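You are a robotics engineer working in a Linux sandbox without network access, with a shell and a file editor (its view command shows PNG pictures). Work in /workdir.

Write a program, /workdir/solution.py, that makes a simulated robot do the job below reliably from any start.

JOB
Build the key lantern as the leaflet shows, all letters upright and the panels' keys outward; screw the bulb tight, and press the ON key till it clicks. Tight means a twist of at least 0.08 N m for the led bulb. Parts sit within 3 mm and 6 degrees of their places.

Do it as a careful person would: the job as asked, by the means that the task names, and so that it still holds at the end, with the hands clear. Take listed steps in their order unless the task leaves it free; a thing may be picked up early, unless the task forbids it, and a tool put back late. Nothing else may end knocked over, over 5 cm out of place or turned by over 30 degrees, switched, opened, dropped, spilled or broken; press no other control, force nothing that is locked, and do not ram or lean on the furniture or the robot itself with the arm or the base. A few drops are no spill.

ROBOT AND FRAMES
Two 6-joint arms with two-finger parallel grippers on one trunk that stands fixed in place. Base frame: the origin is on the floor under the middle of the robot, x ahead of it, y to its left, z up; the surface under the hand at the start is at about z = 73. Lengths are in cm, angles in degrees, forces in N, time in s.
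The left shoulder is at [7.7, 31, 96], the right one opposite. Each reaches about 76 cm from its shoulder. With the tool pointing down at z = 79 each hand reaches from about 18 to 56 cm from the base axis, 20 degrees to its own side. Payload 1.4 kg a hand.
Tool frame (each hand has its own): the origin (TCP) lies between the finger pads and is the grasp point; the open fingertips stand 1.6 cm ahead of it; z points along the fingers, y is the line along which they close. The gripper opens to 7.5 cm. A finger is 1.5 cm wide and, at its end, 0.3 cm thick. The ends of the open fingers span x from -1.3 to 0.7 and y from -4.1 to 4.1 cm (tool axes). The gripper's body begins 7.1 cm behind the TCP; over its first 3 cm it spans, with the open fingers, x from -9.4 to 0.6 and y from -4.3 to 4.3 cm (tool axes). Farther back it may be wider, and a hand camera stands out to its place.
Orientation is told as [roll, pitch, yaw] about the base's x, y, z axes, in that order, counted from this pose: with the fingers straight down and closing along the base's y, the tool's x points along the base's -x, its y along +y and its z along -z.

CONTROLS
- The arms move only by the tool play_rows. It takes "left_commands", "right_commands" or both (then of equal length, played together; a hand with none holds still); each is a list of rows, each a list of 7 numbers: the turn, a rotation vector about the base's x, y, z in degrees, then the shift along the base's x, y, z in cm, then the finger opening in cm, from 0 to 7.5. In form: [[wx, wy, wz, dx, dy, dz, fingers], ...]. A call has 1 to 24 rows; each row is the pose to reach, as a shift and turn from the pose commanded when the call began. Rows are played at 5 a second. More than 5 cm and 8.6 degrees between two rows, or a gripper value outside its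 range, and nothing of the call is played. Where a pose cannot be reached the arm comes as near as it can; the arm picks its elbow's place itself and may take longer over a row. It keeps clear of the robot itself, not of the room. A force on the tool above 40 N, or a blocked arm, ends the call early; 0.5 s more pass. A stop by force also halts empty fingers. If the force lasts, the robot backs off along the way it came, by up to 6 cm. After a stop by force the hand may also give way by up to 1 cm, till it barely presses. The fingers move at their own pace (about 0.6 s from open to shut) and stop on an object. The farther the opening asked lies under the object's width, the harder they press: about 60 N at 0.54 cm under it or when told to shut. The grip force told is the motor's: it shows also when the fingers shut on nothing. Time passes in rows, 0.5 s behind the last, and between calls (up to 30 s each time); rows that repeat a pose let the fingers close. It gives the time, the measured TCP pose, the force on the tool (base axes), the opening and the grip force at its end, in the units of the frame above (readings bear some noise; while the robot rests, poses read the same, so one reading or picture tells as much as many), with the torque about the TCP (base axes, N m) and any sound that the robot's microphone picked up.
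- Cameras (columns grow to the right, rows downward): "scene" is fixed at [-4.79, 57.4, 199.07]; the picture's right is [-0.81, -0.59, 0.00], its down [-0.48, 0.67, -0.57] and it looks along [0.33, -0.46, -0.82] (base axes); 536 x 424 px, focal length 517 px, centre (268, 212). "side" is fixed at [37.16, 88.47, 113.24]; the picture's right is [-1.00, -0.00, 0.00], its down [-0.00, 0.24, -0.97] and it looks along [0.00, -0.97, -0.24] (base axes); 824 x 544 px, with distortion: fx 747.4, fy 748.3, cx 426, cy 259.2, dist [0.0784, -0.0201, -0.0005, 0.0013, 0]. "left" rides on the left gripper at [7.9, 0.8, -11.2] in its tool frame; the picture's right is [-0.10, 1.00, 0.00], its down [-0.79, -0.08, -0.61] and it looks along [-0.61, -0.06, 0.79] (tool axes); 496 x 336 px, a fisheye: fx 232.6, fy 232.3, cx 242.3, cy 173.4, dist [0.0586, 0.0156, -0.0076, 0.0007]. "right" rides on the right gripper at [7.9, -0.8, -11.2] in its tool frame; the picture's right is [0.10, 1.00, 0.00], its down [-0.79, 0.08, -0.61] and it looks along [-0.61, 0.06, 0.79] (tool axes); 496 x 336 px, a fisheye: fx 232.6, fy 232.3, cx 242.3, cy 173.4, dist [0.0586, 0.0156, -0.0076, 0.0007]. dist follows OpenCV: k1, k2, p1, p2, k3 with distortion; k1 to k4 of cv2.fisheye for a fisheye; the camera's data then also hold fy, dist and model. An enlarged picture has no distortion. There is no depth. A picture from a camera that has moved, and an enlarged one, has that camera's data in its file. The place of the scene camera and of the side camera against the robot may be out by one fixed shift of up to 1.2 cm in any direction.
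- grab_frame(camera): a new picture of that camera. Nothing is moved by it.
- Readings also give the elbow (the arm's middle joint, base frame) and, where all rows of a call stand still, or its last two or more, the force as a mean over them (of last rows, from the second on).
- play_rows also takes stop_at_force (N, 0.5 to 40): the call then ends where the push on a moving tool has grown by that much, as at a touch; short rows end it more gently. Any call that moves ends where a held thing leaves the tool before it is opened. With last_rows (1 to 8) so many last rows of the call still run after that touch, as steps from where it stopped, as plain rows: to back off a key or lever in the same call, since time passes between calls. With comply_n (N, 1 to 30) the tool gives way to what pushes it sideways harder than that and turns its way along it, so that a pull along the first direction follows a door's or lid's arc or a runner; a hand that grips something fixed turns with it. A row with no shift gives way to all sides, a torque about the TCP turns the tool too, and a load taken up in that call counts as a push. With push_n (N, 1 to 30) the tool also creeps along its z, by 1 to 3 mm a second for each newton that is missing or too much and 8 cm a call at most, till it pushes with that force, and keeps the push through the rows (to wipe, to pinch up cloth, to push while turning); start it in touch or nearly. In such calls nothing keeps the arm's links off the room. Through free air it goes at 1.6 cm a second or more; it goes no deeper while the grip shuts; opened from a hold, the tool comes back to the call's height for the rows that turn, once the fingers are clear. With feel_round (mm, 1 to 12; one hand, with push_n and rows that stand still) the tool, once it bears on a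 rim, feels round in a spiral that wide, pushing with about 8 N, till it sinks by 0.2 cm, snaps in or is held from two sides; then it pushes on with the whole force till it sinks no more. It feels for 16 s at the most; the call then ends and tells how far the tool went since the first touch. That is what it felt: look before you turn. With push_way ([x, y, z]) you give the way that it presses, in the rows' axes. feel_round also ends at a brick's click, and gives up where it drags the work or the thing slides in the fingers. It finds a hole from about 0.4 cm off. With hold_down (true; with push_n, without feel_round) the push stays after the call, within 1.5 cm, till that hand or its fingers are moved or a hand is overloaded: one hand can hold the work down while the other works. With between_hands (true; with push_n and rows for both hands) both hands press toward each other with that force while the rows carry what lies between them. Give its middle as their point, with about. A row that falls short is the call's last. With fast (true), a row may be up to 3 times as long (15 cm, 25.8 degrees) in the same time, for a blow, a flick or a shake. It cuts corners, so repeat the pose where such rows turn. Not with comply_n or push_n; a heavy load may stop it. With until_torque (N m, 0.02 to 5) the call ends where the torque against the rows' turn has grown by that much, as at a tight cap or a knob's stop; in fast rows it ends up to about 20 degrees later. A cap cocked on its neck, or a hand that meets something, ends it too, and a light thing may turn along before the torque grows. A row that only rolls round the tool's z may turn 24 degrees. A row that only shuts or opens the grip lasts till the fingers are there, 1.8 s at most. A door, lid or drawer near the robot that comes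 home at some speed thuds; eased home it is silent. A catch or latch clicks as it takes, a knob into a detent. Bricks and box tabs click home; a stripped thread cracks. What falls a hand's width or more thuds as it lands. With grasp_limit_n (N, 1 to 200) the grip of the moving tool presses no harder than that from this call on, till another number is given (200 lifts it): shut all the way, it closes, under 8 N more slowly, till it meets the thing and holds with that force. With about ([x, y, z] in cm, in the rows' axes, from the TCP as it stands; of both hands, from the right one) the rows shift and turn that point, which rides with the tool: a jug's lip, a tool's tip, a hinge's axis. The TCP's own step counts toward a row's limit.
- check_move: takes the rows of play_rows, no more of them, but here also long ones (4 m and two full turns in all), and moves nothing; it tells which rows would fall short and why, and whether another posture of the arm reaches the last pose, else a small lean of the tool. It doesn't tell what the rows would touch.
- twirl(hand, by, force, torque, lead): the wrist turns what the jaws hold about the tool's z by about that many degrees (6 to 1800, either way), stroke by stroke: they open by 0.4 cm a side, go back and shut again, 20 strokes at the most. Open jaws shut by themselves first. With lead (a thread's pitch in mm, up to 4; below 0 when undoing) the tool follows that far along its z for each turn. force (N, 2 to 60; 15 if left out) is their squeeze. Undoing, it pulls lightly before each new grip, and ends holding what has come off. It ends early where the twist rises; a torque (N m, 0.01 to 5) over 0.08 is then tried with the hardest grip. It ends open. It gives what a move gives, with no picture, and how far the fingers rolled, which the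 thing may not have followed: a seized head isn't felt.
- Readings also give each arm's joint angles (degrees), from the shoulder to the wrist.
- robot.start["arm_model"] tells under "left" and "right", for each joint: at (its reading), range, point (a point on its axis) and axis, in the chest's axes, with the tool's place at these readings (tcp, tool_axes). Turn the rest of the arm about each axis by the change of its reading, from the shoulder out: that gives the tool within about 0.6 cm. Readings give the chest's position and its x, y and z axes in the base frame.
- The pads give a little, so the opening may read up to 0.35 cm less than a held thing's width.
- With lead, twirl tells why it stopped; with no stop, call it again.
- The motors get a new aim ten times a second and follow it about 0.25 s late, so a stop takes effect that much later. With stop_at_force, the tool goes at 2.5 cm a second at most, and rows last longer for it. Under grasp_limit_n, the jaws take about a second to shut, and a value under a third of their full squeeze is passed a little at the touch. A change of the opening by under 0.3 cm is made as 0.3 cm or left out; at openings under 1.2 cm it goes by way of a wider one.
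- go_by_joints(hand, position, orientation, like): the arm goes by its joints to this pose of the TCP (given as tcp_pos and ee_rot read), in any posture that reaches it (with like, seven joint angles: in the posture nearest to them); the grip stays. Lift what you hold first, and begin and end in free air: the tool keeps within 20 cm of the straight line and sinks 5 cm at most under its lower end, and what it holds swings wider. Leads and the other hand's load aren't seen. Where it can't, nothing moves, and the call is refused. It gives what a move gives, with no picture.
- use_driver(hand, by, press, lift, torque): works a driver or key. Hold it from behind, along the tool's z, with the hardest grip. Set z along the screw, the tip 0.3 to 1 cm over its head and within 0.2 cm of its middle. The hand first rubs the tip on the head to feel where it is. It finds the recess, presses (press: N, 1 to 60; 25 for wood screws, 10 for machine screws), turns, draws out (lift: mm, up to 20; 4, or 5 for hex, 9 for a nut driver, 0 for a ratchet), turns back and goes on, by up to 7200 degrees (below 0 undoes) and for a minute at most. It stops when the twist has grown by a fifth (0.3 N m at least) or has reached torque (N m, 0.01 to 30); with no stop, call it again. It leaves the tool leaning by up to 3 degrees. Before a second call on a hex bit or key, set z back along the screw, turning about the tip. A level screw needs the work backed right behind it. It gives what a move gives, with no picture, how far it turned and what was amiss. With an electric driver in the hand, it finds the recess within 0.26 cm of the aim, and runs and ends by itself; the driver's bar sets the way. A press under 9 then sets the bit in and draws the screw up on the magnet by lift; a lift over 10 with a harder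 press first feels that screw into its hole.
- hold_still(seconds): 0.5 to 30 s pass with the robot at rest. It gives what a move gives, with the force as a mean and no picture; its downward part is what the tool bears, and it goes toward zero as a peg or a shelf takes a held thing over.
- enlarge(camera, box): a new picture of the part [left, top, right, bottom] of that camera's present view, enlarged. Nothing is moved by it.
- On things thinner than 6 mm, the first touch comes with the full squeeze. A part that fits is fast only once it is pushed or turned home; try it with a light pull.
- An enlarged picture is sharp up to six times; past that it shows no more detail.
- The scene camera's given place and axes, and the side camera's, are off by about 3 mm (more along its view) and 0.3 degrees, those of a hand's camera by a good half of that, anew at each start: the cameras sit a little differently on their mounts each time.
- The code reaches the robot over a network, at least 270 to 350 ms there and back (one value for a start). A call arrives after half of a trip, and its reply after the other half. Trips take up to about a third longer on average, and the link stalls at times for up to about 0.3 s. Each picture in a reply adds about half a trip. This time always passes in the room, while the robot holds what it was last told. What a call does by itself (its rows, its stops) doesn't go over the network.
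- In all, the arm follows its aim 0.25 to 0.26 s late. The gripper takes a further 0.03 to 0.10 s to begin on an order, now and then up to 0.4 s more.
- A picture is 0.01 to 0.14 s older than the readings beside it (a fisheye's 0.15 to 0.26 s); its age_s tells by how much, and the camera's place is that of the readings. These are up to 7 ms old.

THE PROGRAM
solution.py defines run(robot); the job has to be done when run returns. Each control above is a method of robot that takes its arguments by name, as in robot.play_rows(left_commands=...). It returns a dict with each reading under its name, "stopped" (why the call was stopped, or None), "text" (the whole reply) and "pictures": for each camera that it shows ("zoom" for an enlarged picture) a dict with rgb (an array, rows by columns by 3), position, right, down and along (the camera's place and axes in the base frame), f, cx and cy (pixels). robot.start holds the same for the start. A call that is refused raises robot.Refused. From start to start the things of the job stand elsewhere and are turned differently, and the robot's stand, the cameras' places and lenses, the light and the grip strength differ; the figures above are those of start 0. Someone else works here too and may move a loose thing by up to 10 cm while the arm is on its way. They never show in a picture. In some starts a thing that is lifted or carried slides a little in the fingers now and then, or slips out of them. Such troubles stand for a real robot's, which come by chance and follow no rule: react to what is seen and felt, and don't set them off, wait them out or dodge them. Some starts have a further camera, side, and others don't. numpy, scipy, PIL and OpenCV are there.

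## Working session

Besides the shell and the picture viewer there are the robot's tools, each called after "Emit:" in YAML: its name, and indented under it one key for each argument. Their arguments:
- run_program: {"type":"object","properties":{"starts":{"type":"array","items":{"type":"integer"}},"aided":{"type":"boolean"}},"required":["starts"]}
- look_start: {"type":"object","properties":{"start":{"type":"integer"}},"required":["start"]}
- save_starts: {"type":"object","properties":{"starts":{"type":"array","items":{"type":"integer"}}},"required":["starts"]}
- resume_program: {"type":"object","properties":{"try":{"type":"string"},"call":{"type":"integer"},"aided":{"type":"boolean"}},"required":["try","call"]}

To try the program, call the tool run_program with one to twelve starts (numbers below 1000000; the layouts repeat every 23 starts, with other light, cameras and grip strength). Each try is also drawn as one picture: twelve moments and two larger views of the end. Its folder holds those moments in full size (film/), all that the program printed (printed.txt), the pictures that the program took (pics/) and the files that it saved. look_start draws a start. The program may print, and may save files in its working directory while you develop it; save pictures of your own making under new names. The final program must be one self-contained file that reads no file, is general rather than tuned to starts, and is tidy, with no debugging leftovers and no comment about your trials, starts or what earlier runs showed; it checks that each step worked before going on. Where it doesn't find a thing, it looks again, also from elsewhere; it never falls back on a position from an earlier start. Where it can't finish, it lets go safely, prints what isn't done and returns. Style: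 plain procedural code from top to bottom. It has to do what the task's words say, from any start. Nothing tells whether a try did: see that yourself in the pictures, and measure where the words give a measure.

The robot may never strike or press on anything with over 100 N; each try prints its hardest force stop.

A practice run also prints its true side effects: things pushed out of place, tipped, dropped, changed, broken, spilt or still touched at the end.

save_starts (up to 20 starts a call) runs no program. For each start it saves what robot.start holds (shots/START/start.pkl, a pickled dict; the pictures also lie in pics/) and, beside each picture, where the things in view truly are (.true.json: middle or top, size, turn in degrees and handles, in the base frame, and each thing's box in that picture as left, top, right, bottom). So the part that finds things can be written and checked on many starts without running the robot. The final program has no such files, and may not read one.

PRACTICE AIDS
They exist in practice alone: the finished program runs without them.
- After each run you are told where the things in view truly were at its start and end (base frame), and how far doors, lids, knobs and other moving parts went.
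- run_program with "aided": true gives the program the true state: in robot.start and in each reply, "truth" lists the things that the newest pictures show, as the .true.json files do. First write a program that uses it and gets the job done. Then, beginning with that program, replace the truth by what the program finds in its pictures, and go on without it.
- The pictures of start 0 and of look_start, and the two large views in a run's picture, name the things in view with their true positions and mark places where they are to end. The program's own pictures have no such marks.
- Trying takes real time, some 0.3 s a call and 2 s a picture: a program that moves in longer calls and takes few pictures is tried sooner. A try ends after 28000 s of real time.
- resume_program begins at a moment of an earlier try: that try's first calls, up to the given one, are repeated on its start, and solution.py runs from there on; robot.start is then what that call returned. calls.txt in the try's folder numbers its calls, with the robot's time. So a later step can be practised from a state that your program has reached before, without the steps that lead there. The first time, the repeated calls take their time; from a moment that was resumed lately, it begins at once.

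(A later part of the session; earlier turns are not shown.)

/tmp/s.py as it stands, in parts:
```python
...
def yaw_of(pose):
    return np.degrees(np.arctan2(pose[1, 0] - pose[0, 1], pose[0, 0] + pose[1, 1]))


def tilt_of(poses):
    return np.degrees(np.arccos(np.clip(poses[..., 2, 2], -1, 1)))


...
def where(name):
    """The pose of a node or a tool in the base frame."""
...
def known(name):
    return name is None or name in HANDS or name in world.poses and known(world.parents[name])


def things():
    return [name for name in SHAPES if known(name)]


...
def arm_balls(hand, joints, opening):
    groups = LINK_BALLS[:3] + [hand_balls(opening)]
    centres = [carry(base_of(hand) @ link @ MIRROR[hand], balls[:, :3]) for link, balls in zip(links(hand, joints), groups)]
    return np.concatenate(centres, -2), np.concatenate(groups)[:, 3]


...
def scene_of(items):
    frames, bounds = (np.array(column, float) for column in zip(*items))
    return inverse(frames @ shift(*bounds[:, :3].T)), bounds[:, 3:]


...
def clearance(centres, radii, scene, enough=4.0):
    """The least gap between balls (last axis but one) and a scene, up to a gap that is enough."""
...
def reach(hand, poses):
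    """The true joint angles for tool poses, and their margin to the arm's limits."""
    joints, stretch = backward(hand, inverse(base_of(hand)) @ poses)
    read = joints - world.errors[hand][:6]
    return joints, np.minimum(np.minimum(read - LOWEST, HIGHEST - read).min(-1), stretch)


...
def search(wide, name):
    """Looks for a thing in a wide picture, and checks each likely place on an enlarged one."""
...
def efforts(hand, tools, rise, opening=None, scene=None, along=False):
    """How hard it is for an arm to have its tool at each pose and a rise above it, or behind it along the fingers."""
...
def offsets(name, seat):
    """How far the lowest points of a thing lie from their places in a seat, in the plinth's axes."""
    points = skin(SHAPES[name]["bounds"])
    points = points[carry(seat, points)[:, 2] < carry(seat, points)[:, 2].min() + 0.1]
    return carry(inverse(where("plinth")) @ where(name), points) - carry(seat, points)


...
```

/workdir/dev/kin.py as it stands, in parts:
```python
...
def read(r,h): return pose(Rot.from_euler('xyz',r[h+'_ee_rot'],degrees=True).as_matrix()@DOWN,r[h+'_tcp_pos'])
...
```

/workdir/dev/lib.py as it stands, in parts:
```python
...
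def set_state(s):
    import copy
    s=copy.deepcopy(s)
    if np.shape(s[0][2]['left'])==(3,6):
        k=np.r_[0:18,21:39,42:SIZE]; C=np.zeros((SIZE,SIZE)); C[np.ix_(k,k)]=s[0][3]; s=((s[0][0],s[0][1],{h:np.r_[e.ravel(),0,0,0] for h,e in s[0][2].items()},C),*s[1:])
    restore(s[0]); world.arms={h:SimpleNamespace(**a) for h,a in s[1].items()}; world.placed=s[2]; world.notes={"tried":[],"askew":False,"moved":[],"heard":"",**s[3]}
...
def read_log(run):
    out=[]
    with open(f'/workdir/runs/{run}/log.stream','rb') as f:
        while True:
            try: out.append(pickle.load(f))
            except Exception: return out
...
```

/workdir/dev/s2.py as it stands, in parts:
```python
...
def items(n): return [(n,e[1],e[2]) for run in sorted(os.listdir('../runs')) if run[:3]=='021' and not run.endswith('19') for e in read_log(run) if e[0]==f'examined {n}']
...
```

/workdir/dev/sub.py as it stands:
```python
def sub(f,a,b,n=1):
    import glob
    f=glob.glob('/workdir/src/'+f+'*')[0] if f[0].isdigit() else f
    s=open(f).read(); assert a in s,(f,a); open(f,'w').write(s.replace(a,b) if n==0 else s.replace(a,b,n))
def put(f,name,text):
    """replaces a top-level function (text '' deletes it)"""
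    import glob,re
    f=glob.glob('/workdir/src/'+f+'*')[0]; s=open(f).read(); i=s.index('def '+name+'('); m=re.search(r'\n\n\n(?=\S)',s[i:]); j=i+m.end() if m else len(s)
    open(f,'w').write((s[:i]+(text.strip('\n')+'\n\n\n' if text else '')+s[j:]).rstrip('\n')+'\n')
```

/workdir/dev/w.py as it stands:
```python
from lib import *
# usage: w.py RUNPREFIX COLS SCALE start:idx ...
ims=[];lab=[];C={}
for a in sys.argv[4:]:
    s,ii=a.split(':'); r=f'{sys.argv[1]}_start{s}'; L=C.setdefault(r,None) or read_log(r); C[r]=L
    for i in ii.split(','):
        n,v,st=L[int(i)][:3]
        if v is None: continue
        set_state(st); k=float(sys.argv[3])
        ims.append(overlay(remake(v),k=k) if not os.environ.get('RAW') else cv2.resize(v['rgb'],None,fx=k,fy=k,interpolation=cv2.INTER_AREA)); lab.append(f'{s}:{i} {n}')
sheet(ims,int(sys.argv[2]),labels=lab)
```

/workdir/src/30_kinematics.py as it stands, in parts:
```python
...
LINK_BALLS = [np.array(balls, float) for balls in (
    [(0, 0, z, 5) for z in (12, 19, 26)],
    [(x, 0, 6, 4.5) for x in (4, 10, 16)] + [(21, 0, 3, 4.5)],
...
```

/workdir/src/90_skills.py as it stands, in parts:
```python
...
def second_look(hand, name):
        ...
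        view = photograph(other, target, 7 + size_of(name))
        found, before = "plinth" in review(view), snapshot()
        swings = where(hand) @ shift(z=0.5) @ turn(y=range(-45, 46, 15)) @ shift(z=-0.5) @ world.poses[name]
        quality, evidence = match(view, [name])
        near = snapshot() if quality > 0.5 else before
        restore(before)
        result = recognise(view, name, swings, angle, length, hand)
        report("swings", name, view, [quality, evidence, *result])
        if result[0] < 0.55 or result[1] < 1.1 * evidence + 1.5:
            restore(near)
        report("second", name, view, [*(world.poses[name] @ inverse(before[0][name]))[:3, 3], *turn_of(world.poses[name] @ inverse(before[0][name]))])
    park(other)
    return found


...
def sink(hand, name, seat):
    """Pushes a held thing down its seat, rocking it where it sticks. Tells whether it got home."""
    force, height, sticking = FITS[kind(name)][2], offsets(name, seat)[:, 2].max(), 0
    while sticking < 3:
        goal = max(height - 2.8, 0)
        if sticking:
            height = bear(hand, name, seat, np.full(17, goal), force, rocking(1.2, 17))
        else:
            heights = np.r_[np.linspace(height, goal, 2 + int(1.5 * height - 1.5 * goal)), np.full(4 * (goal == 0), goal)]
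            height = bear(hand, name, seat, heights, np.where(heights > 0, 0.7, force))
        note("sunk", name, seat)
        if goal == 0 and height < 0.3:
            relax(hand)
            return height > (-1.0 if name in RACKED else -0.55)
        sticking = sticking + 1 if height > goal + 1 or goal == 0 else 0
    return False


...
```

View /workdir/m.png

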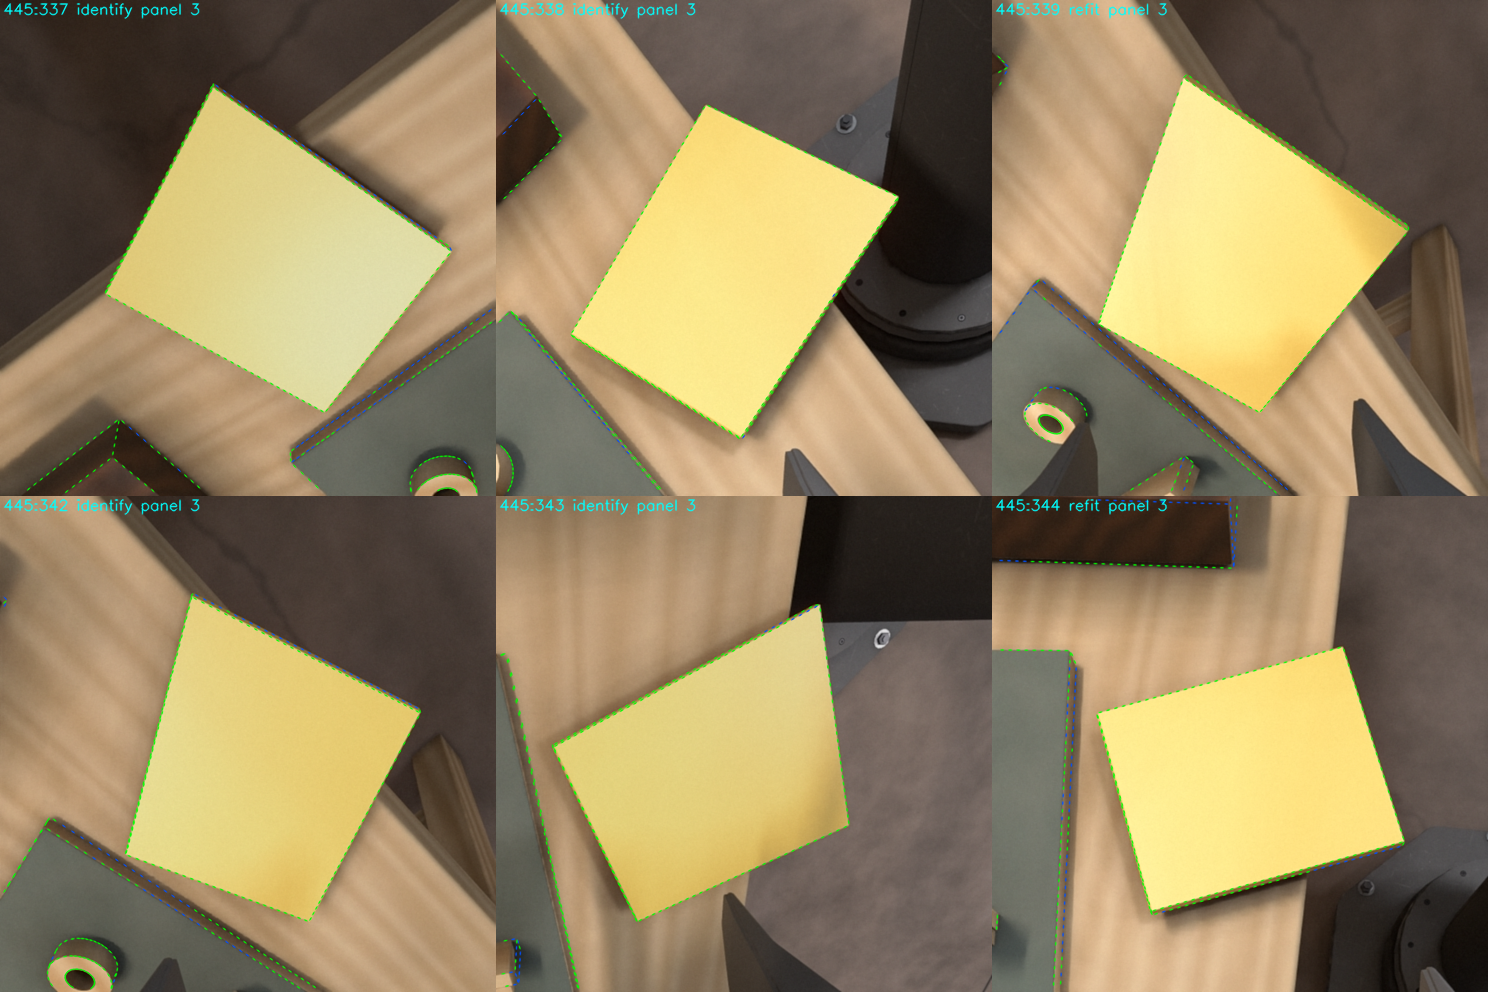

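```bash
cd /workdir/dev; cat > z.py <<'E'
from lib import *
L=read_log('052_start7007')
i=[k for k,e in enumerate(L) if e[0].startswith('site')][0]
set_state(L[i][2])
for n in things(): print(n,where(n)[:3,3].round(1),round(yaw_of(where(n))),round(tilt_of(where(n))))
h='right'; tools=where('plinth')@GRIPS['plinth'].poses
print(len(tools), np.sort(efforts(h,tools,2.5))[:10])
j,m=reach(h,tools); ok=np.isfinite(efforts(h,tools,2.5))
c,r=arm_balls(h,j[ok],4.4)
for n in things():
    if n=='plinth': continue
    cl=clearance(c,r*1.12,scene_of([(where(n),b) for b in SHAPES[n]['bounds']]),1.5)
    if cl.min()<1.5: print(n,cl.round(1))
for k,it in enumerate(ROOM):
    cl=clearance(c,r*1.12,scene_of([it]),1.5)
    if cl.min()<1.5: print('room',k,cl.round(1))
print([known(n) for n in STANDING])
E
python3 z.py; grep -n "leaflet" ../runs/052_start7007/log.txt; sed -n 36,52p ../runs/052_start438/log.txt | cut -c1-140
```

```text
plinth [ 48.4 -11.5  76.2] 100 0
post board [ 47.7 -43.9  73.9] -95 0
panel board [45.2 15.7 73.9] -99 0
keycap [ 49.  -45.   73.9] 118 2
bulb [33.8  7.9 75.6] -134 72
tube [60.8  3.7 75.4] 89 90
frame [ 37.6 -33.6  73.7] -105 5
roof [ 39.4 -56.1  74.6] -152 11
leaflet [ 66.  -18.2  73. ] -97 28
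post 1 [ 57.1 -36.2  75.8] 86 0
post 2 [ 56.7 -41.8  76. ] -6 0
post 3 [ 56.2 -47.4  75.9] 84 1
post 4 [ 55.8 -53.   76. ] 176 0
panel 1 [38.1 22.  74. ] -99 2
panel 2 [43.4 21.1 74. ] -100 2
panel 3 [48.7 20.3 74. ] -99 2
panel 4 [54.1 19.4 73.9] -99 2
54 [3.08 3.12 3.14 3.27 3.34 3.84 4.16 5.94 6.17 6.19]
room 4 [-0.8 -0.8 -0.7 -0.7 -0.8 -0.9 -0.4 -0.8 -0.8 -0.9 -1.  -0.8 -0.7 -1.1 -0.8 -0.4 -0.8 -0.2 -0.8 -0.1 -0.8 -0.  -0.8 -0.  -0.8 -0.2 -0.8 -0.4]
[True, True, True, True]
5:  4 c8 t=8 identify leaflet [ 1.   26.85  1.  ]
 35 c59 t=130 plan tube ('right', 54, 12, 40)
 36 c63 t=153 round panel board [ 0.8   0.69 97.69]
 37 c64 t=153 refit tube [ 0.97  1.   24.74 23.01 21.93]
 38 c68 t=159 refit tube [ 0.97  1.   15.25 13.95 13.14]
 39 c71 t=165 closed tube [ 4.93 -0.08  0.1   0.18 -0.05 -0.12 -0.14]
 40 c73 t=168 refit tube [ 0.83  1.   15.41 14.19 13.23]
 41 c73 t=168 onward tube inf
 42 c73 t=168 stopover tube [42.67  3.63 77.   43.16]
 43 c76 t=177 round panel board [  0.82   0.77 179.4 ]
 44 c77 t=177 refit tube [ 0.91  1.   18.54 16.59 14.86]
 45 c84 t=198 identify tube [ 0.89 22.99  1.  ]
 46 c84 t=198 TROUBLE plinth no way to bring the plinth to its place
 47 c88 t=211 identify plinth [ 0.76 57.94  0.  ]
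 48 c88 t=211 site  [ 39.05  -8.39  83.19 253.23 395.79]
 49 c88 t=211 plan plinth ('right', 4, 2, 1)
 50 c92 t=222 refit plinth [ 0.81  1.   52.2  48.91 47.01]
 51 c94 t=225 refit plinth [ 0.8   1.   48.08 45.29 43.39]
```

```bash
cd /workdir/dev; cat > /tmp/e.py <<'E'
from sub import *
sub('30','[(0, 0, z, 5) for z in (12, 19, 26)]','[(0, 0, z, 5) for z in (19, 26)]')
E
PYTHONPATH=. python3 /tmp/e.py; cd ..; sed -n 108,275p runs/052_start436/log.txt | grep -v "doubt\|refit\|swings" | cut -c1-130
```

```text
107 c173 t=366 second bulb [-0.19 -0.07  0.12 -3.77  8.82 -6.06]
109 c173 t=366 crowded  [0.08 3.06 4.  ]
111 c175 t=373 second bulb [ 0.04 -0.02 -0.02  0.62 -0.79 -0.21]
113 c175 t=373 crowded  [0.08 4.   3.32]
115 c178 t=386 second bulb [ -0.29  -0.07   0.15 -12.06  31.09  -9.08]
118 c186 t=403 hover bulb [0.03 0.26 0.84 0.46 0.03 0.26]
119 c187 t=406 landed bulb [-0.33  0.42 -0.54  0.72  0.79  0.14]
121 c188 t=406 seen bulb [-0.4   0.15 -0.44  1.12  0.13 -0.13]
122 c189 t=409 sunk bulb [-0.46  0.86 -0.54  1.54  1.04 -0.28]
125 c196 t=418 left bulb [ -0.06  -0.16  -1.82  -0.14  -0.13 120.17]
126 c196 t=418 plan bulb ('right', 5, 3, 6)
127 c199 t=427 round plinth [ 0.89  0.69 35.54]
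128 c199 t=427 round frame [ 0.41  0.8  23.83]
131 c208 t=439 closed bulb [ 3.33  0.29 -0.18  0.2   0.4   0.42  0.04]
133 c210 t=441 onward bulb 2.0
136 c213 t=450 crowded  [0.04 4.   3.44]
138 c216 t=460 second bulb [-0.09 -0.05 -0.03 11.56 48.18 -8.57]
140 c216 t=460 crowded  [0.02 3.41 3.78]
142 c219 t=473 second bulb [-0.07 -0.03 -0.02  0.66  1.85  7.6 ]
145 c223 t=484 TROUBLE bulb the right arm cannot reach
146 c227 t=496 identify plinth [ 0.75 53.94  0.  ]
147 c227 t=496 onward bulb 21.0
151 c233 t=516 second bulb [ 0.12 -0.15 -0.06 -3.42 -7.31 -5.62]
154 c236 t=525 second bulb [ 0.06 -0.06 -0.01  2.26  0.59  6.25]
158 c245 t=544 hover bulb [-0.03  0.04  0.97  0.01  0.1  -0.1 ]
159 c246 t=546 landed bulb [ 0.36  0.19  0.38 -0.36 -0.56  0.89]
161 c247 t=546 seen bulb [ 0.26 -0.14  0.4  -0.49 -0.89  0.55]
165 c251 t=555 second bulb [-0.02  0.02 -0.03  2.15  3.4   0.49]
169 c260 t=570 hover bulb [ 0.11  0.05  1.05 -0.08  0.    0.17]
170 c261 t=572 landed bulb [ 0.3  -0.36  0.66 -1.42 -0.89  0.37]
172 c262 t=572 seen bulb [ 0.23 -0.64  0.65 -1.84 -1.07  0.92]
176 c266 t=580 second bulb [-0.02  0.04  0.    4.77 -0.68  1.86]
180 c275 t=596 hover bulb [-0.06  0.08  0.96  0.04  0.08 -0.01]
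181 c276 t=598 landed bulb [ 0.18 -0.    0.48 -0.79 -0.58  0.63]
183 c277 t=598 seen bulb [ 0.03 -0.24  0.47 -0.88 -0.06  0.26]
187 c281 t=607 second bulb [-0.01 -0.02  0.04 -1.45 -6.14  0.76]
191 c288 t=621 hover bulb [ 0.02 -0.07  0.97  0.14  0.07  0.12]
192 c289 t=623 landed bulb [ 0.12 -0.6   0.61 -1.27 -0.5  -0.04]
194 c290 t=623 seen bulb [ 0.12 -0.85  0.6  -1.35 -0.14 -0.04]
198 c295 t=634 second bulb [  0.25  -0.01   0.12   2.35 -29.06  -3.26]
202 c302 t=649 hover bulb [ 0.12  0.07  1.06 -0.01 -0.23  0.1 ]
203 c303 t=652 landed bulb [ 0.09 -0.19  0.4  -0.63 -0.27 -0.36]
205 c304 t=652 seen bulb [ 0.02 -0.32  0.37 -0.4  -0.43  0.05]
209 c309 t=662 second bulb [-0.34  0.02  0.13 11.74 35.97 -0.04]
213 c317 t=680 hover bulb [ 0.07 -0.35  1.09 -0.52 -0.18 -0.05]
214 c318 t=682 landed bulb [ 0.19 -0.59  0.58 -1.42 -0.54  0.34]
216 c319 t=682 seen bulb [ 0.33 -0.79  0.57 -1.48 -0.76  0.2 ]
217 c320 t=685 TROUBLE bulb the bulb does not go into its place
218 c323 t=693 round plinth [ 0.78  0.74 29.99]
219 c323 t=693 round panel board [  0.62   0.63 137.31]
223 c338 t=721 identify bulb [0.92 5.79 1.  ]
224 c340 t=727 identify bulb [0.86 5.   1.  ]
225 c342 t=733 identify bulb [0.76 4.57 1.  ]
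226 c344 t=733 identify bulb [0.69 3.86 1.  ]
227 c346 t=741 wide right 
228 c347 t=741 identify bulb [0.71 3.19 1.  ]
229 c349 t=746 wide right 
230 c350 t=746 identify bulb [0.72 4.78 1.  ]
231 c351 t=746 identify bulb [ 0.   -4.18  0.  ]
232 c353 t=752 wide right 
233 c355 t=756 wide right 
234 c356 t=756 identify bulb [0.73 3.12 1.  ]
235 c359 t=767 wide left 
236 c361 t=770 wide left 
237 c363 t=774 wide left 
238 c365 t=778 wide left 
239 c366 t=778 identify bulb [0.75 5.72 1.  ]
240 c369 t=789 identify bulb [0.86 5.07 1.  ]
241 c371 t=794 identify plinth [ 0.72 54.45  0.  ]
242 c373 t=798 identify bulb [0.72 5.1  1.  ]
243 c375 t=803 identify bulb [0.84 6.13 1.  ]
244 c375 t=803 plan bulb ('right', 16, 10, 22)
245 c378 t=813 round plinth [ 0.73  0.81 45.59]
246 c378 t=813 round panel board [  0.88   0.64 104.81]
249 c383 t=819 TROUBLE bulb the bulb is not as it was
250 c386 t=824 identify plinth [ 0.68 45.21  0.  ]
251 c388 t=828 identify plinth [ 0.76 48.07  0.  ]
252 c390 t=832 identify bulb [ 0.15 -3.25  0.  ]
253 c392 t=836 identify bulb [ 0.33 -1.62  1.  ]
254 c394 t=836 identify bulb [0.76 4.63 1.  ]
255 c396 t=844 wide right 
256 c397 t=844 identify bulb [0.76 5.83 1.  ]
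257 c399 t=851 identify bulb [0.85 7.5  1.  ]
258 c399 t=851 plan bulb ('right', 20, 11, 18)
259 c402 t=857 round plinth [ 0.76  0.71 36.26]
262 c411 t=870 closed bulb [ 3.3   0.14  0.89  0.16 -2.11 -0.05 -0.18]
264 c413 t=872 onward bulb 11.0
268 c418 t=886 second bulb [-0.06  0.01 -0.01  3.43  8.32  1.45]
271 c421 t=895 second bulb [ 0.04 -0.12  0.03  1.78  0.69  5.44]
```

```bash
cd /workdir; sed -n 95,150p runs/052_start436/log.txt | cut -c1-110 | head -30; cd dev; python3 w.py 052 4 0.8 436:100,103,106,110,114,117,120,124,134,137,141,150,153,160,197,208
```

```text
 94 c156 t=326 identify bulb [0.86 7.45 1.  ]
 95 c156 t=326 left bulb [ 14.61  -1.32  -3.85 -72.54  -0.61   3.48]
 96 c156 t=326 plan bulb ('right', 27, 19, 31)
 97 c160 t=341 round plinth [ 0.9   0.82 54.99]
 98 c160 t=341 round panel board [  0.67   0.69 111.78]
 99 c161 t=341 refit bulb [0.85 1.   4.32 4.05 3.52]
100 c163 t=344 refit bulb [0.87 1.   4.57 3.91 3.37]
101 c166 t=350 closed bulb [ 3.25 -0.21  0.04  0.05 -0.05 -0.24  0.24]
102 c168 t=352 refit bulb [0.84 1.   3.03 2.26 1.87]
103 c168 t=352 onward bulb 8.0
104 c171 t=361 refit bulb [0.91 1.   3.7  2.98 1.46]
105 c171 t=361 doubt bulb [ 0.48 -0.76 -0.65]
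106 c173 t=366 swings bulb [0.59 1.16 0.78 2.88 0.18]
107 c173 t=366 second bulb [-0.19 -0.07  0.12 -3.77  8.82 -6.06]
108 c173 t=366 doubt bulb [ 0.15 -1.    0.01]
109 c173 t=366 crowded  [0.08 3.06 4.  ]
110 c175 t=373 swings bulb [0.57 1.1  0.64 1.89 0.2 ]
111 c175 t=373 second bulb [ 0.04 -0.02 -0.02  0.62 -0.79 -0.21]
112 c175 t=373 doubt bulb [ 0.11 -1.   -0.03]
113 c175 t=373 crowded  [0.08 4.   3.32]
114 c178 t=386 swings bulb [0.69 1.95 0.79 4.61 0.37]
115 c178 t=386 second bulb [ -0.29  -0.07   0.15 -12.06  31.09  -9.08]
116 c180 t=392 refit bulb [0.7  1.   3.83 3.6  1.37]
117 c183 t=398 refit bulb [0.7  1.   3.95 2.69 2.67]
118 c186 t=403 hover bulb [0.03 0.26 0.84 0.46 0.03 0.26]
119 c187 t=406 landed bulb [-0.33  0.42 -0.54  0.72  0.79  0.14]
120 c188 t=406 refit bulb [0.78 1.   3.86 3.44 3.21]
121 c188 t=406 seen bulb [-0.4   0.15 -0.44  1.12  0.13 -0.13]
122 c189 t=409 sunk bulb [-0.46  0.86 -0.54  1.54  1.04 -0.28]
123 c193 t=414 refit bulb [   0.55   12.   -100.     -1.96    0.09]
```

View /workdir/m.png

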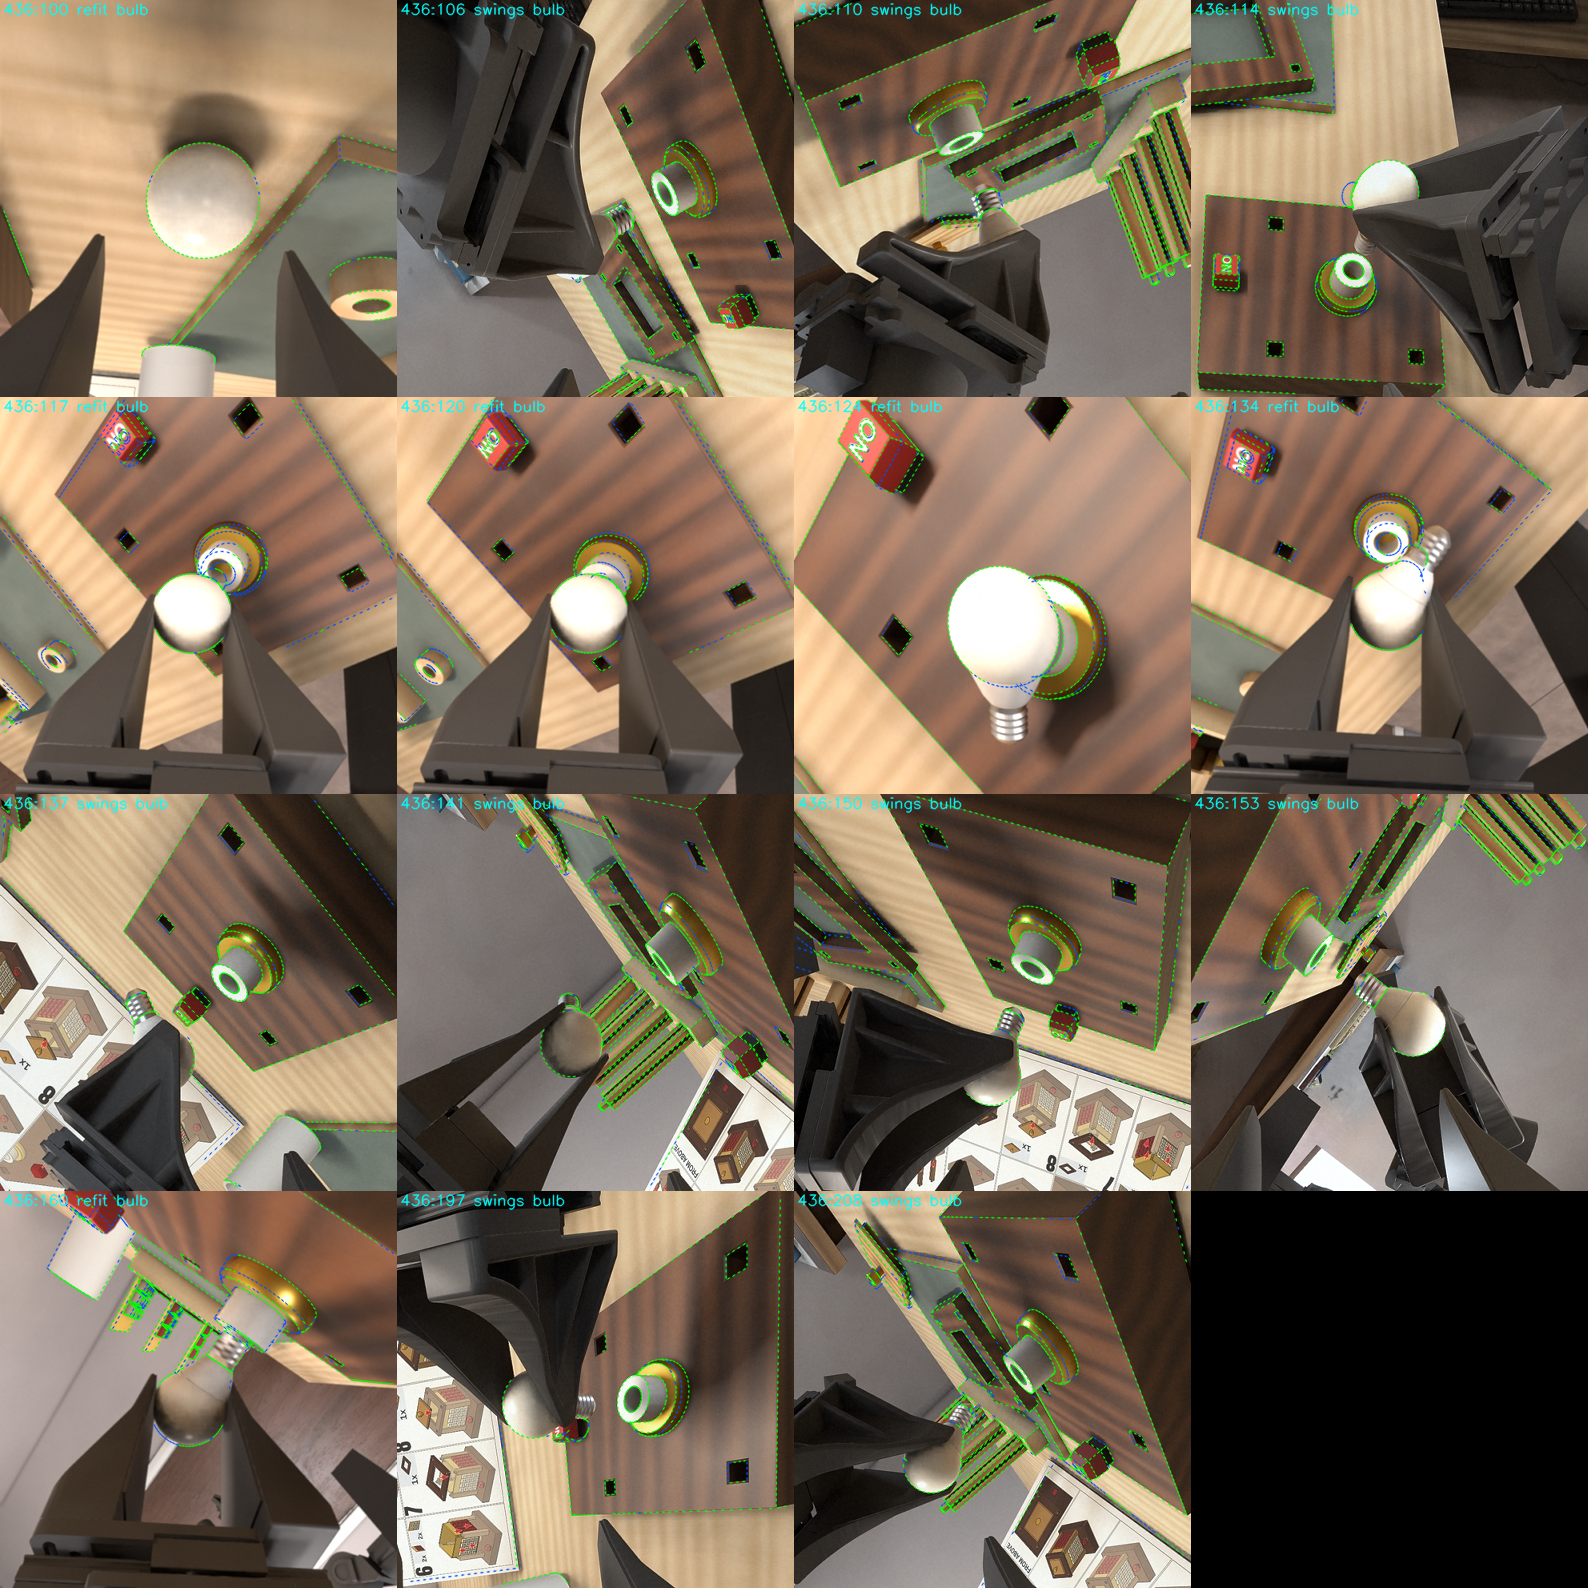

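```bash
cd /workdir; cat > /tmp/st.py <<'E'
import glob,re,numpy as np,collections
R=collections.defaultdict(list); SW=collections.defaultdict(list)
for d in sorted(glob.glob('/workdir/runs/0[345]*_start*/log.txt')):
    if int(d.split('/')[3][:3])<38: continue
    L=open(d).read().splitlines(); look=0
    for i,l in enumerate(L):
        m=re.search(r' sunk (\w+)( \d)? \[(.*)\]',l)
        if m:
            v=[float(x) for x in m[3].split()]
            if v[2]<0.3:
                nxt=[x for x in L[i+1:i+14] if ' left ' in x or 'TROUBLE' in x or ' hover ' in x or ' sunk ' in x]
                R[m[1]].append((v[2],np.hypot(v[0],v[1]),d.split('/')[3],i,nxt[0].split('t=')[1][5:70] if nxt else ''))
        if ' hover ' in l or ' onward ' in l or ' seen ' in l: look=0
        m=re.search(r' swings (\w+)( \d)? \[(.*)\]',l)
        if m:
            v=[float(x) for x in m[3].split()]; s=[float(x) for x in re.search(r'\[(.*)\]',L[i+1])[1].split()]
            took=not(v[2]<0.55 or v[3]<1.1*v[1]+1.5)
            nxt=[x for x in L[i+1:i+30] if ' landed ' in x]
            SW[m[1]].append((look,took,np.linalg.norm(s[3:]),v,d.split('/')[3],i,nxt[0].split('landed')[1][:32] if nxt else '')); look+=1
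for k,v in R.items():
    print(k,len(v),'h',np.percentile([a[0] for a in v],[0,2,10,50,90,100]).round(2),'lat',np.percentile([a[1] for a in v],[50,90,98,100]).round(2))
    for a in v:
        if a[1]>0.5 or a[0]<-0.4 and k!='post': print('    ',round(a[0],2),round(a[1],2),*a[2:])
for k,v in SW.items():
    print(k,len(v))
    for a in v:
        if a[1] and a[2]>14: print('   look',a[0],round(a[2]),*a[3:])
E
python3 /tmp/st.py
```

```text
keycap 92 h [-0.3  -0.1  -0.07  0.04  0.12  0.28] lat [0.11 0.2  0.23 0.24]
bulb 80 h [-0.54 -0.18 -0.1   0.    0.11  0.27] lat [0.12 0.26 0.34 0.98]
     -0.54 0.98 052_start436 122 eft bulb [ -0.06  -0.16  -1.82  -0.14  -0.13 120.17]
tube 79 h [-0.22 -0.1  -0.05  0.    0.06  0.15] lat [0.13 0.2  0.24 0.29]
post 301 h [-0.6  -0.34 -0.24 -0.14 -0.02  0.14] lat [0.12 0.24 0.38 0.47]
panel 244 h [-0.21 -0.08 -0.03  0.06  0.15  0.28] lat [0.11 0.22 0.25 0.31]
frame 56 h [-0.17 -0.08 -0.04  0.06  0.13  0.22] lat [0.15 0.27 0.34 0.37]
roof 56 h [-0.06 -0.03  0.02  0.08  0.13  0.18] lat [0.09 0.14 0.18 0.2 ]
bulb 180
   look 0 18 [0.42, -0.35, 0.78, 3.74, 0.03] 038_start231 120  bulb [ 0.04 -0.13  0.06  0.13 -
   look 0 27 [0.49, 0.31, 0.85, 3.09, 0.32] 038_start235 98  bulb [-0.07 -0.15 -0.07 -0.39 -
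   look 0 16 [0.5, 0.33, 0.87, 2.63, 0.41] 038_start235 112  bulb [ 0.09 -0.11  0.5  -0.08 -
   look 0 20 [0.36, -0.61, 0.8, 2.83, 0.33] 038_start235 126  bulb [ 0.06  0.02  0.26 -0.61 -
   look 0 17 [0.47, 0.33, 0.89, 6.28, 0.02] 038_start242 97  bulb [ 0.18  0.28  0.5  -0.03 -
   look 0 42 [0.22, -2.41, 0.65, 2.54, 1.68] 038_start242 108  bulb [ 0.19  0.17  0.29  0.54 -
   look 0 26 [0.42, -0.2, 0.79, 3.12, 0.78] 039_start261 111  bulb [ 0.3  -0.29  0.57 -0.66 -
   look 2 26 [0.55, 0.61, 0.87, 2.74, 1.0] 039_start261 117  bulb [ 0.3  -0.29  0.57 -0.66 -
   look 0 25 [0.64, 2.88, 0.82, 6.29, 0.38] 039_start264 128  bulb [-0.1   0.17 -0.11 -0.09  
   look 0 30 [0.28, -2.22, 0.77, 3.81, 0.13] 039_start264 157  bulb [-0.23  0.3  -0.47  0.48  
   look 0 23 [0.29, -1.99, 0.82, 4.23, 0.97] 039_start264 171  bulb [ 0.04  0.31 -0.08  0.39 -
   look 0 25 [0.3, -2.56, 0.84, 6.78, 0.71] 040_start303 105  bulb [-0.03  0.16  0.48  0.41 -
   look 0 15 [0.46, 0.16, 0.85, 5.35, 0.5] 040_start308 137  bulb [-0.09  0.1   0.05  0.6   
   look 0 14 [0.62, 2.31, 0.85, 6.01, 1.22] 044_start415 115  bulb [ 0.31 -0.52  0.62 -1.62 -
   look 0 15 [0.47, 0.13, 0.8, 2.61, 0.41] 044_start415 126  bulb [ 0.04 -0.14  0.2  -0.38 -
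   look 0 16 [0.27, -1.89, 0.62, 1.89, 0.3] 044_start417 109  bulb [ 0.01 -0.17 -0.11 -0.43 -
   look 2 18 [0.39, -0.54, 0.81, 4.02, 0.18] 044_start418 110  bulb [ 0.42  0.22  0.48  0.64 -
   look 0 18 [0.6, 1.9, 0.85, 4.84, 0.02] 044_start420 90  bulb [-0.12 -0.06  0.44 -0.52  
   look 0 17 [0.48, 0.58, 0.81, 5.71, 0.08] 050_start7003 115  bulb [ 0.08 -0.04 -0.1  -0.13 -
   look 0 31 [0.36, -1.2, 0.82, 4.95, 0.05] 050_start7005 155  bulb [-0.03  0.04 -0.06 -0.02 -
   look 2 35 [0.69, 1.95, 0.79, 4.61, 0.37] 052_start436 114  bulb [-0.33  0.42 -0.54  0.72  
   look 0 50 [0.36, -0.8, 0.76, 3.2, 0.9] 052_start436 137  bulb [ 0.36  0.19  0.38 -0.36 -
   look 0 29 [0.65, 1.83, 0.74, 3.65, 0.09] 052_start436 197  bulb [ 0.09 -0.19  0.4  -0.63 -
   look 0 38 [0.61, 2.13, 0.78, 4.41, 1.75] 052_start436 208  bulb [ 0.19 -0.59  0.58 -1.42 -
panel 331
post 32
keycap 5
tube 6
```

```bash
cd /workdir/dev; cat > /tmp/e.py <<'E'
from sub import *
sub('90','result[1] < 1.1 * evidence + 1.5:','result[1] < 1.1 * evidence + (3 if quality > 0.6 else 1.5):')
sub('90','''            return height > (-1.0 if name in RACKED else -0.55)
''','''            return height > (-1.0 if name in RACKED else -0.55) and norm(offsets(name, seat).mean(0)[:2]) < 0.65
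''')
E
PYTHONPATH=. python3 /tmp/e.py; cd ..; for d in runs/03[89]_start* runs/04[0-5]_start* runs/05*_start*; do [ -f $d/log.txt ] || continue; ev=$(grep -E "INJECT |left the tool|not in the fingers" $d/log.txt | sed -E 's/.*(TROUBLE|INJECT) (post|panel|[a-z]+).*/\1:\2/' | sed 's/TROUBLE://; s/INJECT:/i-/' | tr '\n' ' '); [ -n "$ev" ] && echo "$(basename $d) | $ev| $(tail -2 $d/printed.txt | tr '\n' ' ' | cut -c1-90)"; done
```

```text
038_start232 | post post | no way to bring the post 4 to its place cpu 113 placed 6 
038_start248 | tube | cpu 129 placed 13 
039_start255 | plinth | cpu 131 placed 13 
039_start258 | panel | cpu 129 placed 13 
039_start264 | plinth | cpu 132 placed 13 
039_start269 | panel | no way to bring the panel 2 to its place cpu 141 placed 8 
039_start275 | panel | cannot find the panel 1 cpu 135 placed 7 
040_start306 | post | cannot find the post 4 cpu 112 placed 6 
040_start308 | plinth roof | cpu 139 placed 13 
040_start315 | bulb panel | no way to bring the panel 4 to its place cpu 138 placed 10 
042_start5000 | i-post i-post i-panel i-panel i-panel i-panel | cpu 61 placed 3 
042_start5001 | i-post i-post i-panel | the left camera finds no place to look from cpu 46 placed 3 
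043_start400 | i-post | the right arm was stopped: out of reach cpu 81 placed 3 
043_start401 | i-post i-panel | cannot find the panel 3 cpu 165 placed 9 
043_start402 | i-post i-panel | cpu 126 placed 13 
043_start403 | i-post | no hand can get at the post 4 cpu 89 placed 6 
043_start404 | i-post | cannot find the post 2 cpu 127 placed 4 
043_start405 | i-post | cannot make out how the post board lies cpu 228 placed 6 
043_start406 | i-panel | cannot find the panel 1 cpu 130 placed 7 
043_start407 | i-panel | cpu 146 placed 13 
043_start408 | i-panel | cannot find the panel 3 cpu 140 placed 9 
043_start409 | i-panel | cannot find the panel 4 cpu 152 placed 10 
043_start410 | i-panel | no hand can get at the panel 1 cpu 159 placed 7 
043_start411 | i-panel | cpu 143 placed 13 
044_start412 | i-panel | the hands cannot meet at the panel 1 cpu 96 placed 7 
044_start413 | i-post | cpu 136 placed 13 
044_start414 | i-panel | cpu 151 placed 13 
044_start415 | i-post panel panel | cpu 175 placed 13 
044_start416 | i-panel | cpu 163 placed 13 
044_start417 | i-frame | cpu 122 placed 13 
044_start418 | i-roof | cpu 127 placed 13 
044_start419 | i-panel | cannot find the panel 4 cpu 281 placed 10 
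044_start420 | i-post | cpu 126 placed 13 
044_start421 | i-tube | cpu 120 placed 13 
044_start422 | plinth bulb panel panel | cpu 160 placed 13 
050_start7005 | panel | the panel 2 does not go into its place cpu 322 placed 8 
051_start7008 | plinth frame | cpu 189 placed 13 
051_start7010 | panel frame frame | cpu 123 placed 13 
052_start444 | roof | cpu 140 placed 13 
052_start445 | panel | no hand can get at the panel 3 cpu 147 placed 9 
```

```bash
cd /workdir; python3 dev/build.py /tmp/s.py; wc /tmp/s.py; ls src; wc -l src/*
```

```text
undefined set() lines 2517 long 0
  2517  16127 129304 /tmp/s.py
10_geometry.py
20_shapes.py
30_kinematics.py
40_belief.py
50_motion.py
60_vision.py
70_finding.py
80_planning.py
90_skills.py
95_job.py
    97 src/10_geometry.py
   217 src/20_shapes.py
    77 src/30_kinematics.py
   134 src/40_belief.py
   352 src/50_motion.py
   286 src/60_vision.py
   399 src/70_finding.py
   376 src/80_planning.py
   464 src/90_skills.py
   149 src/95_job.py
  2551 total
```

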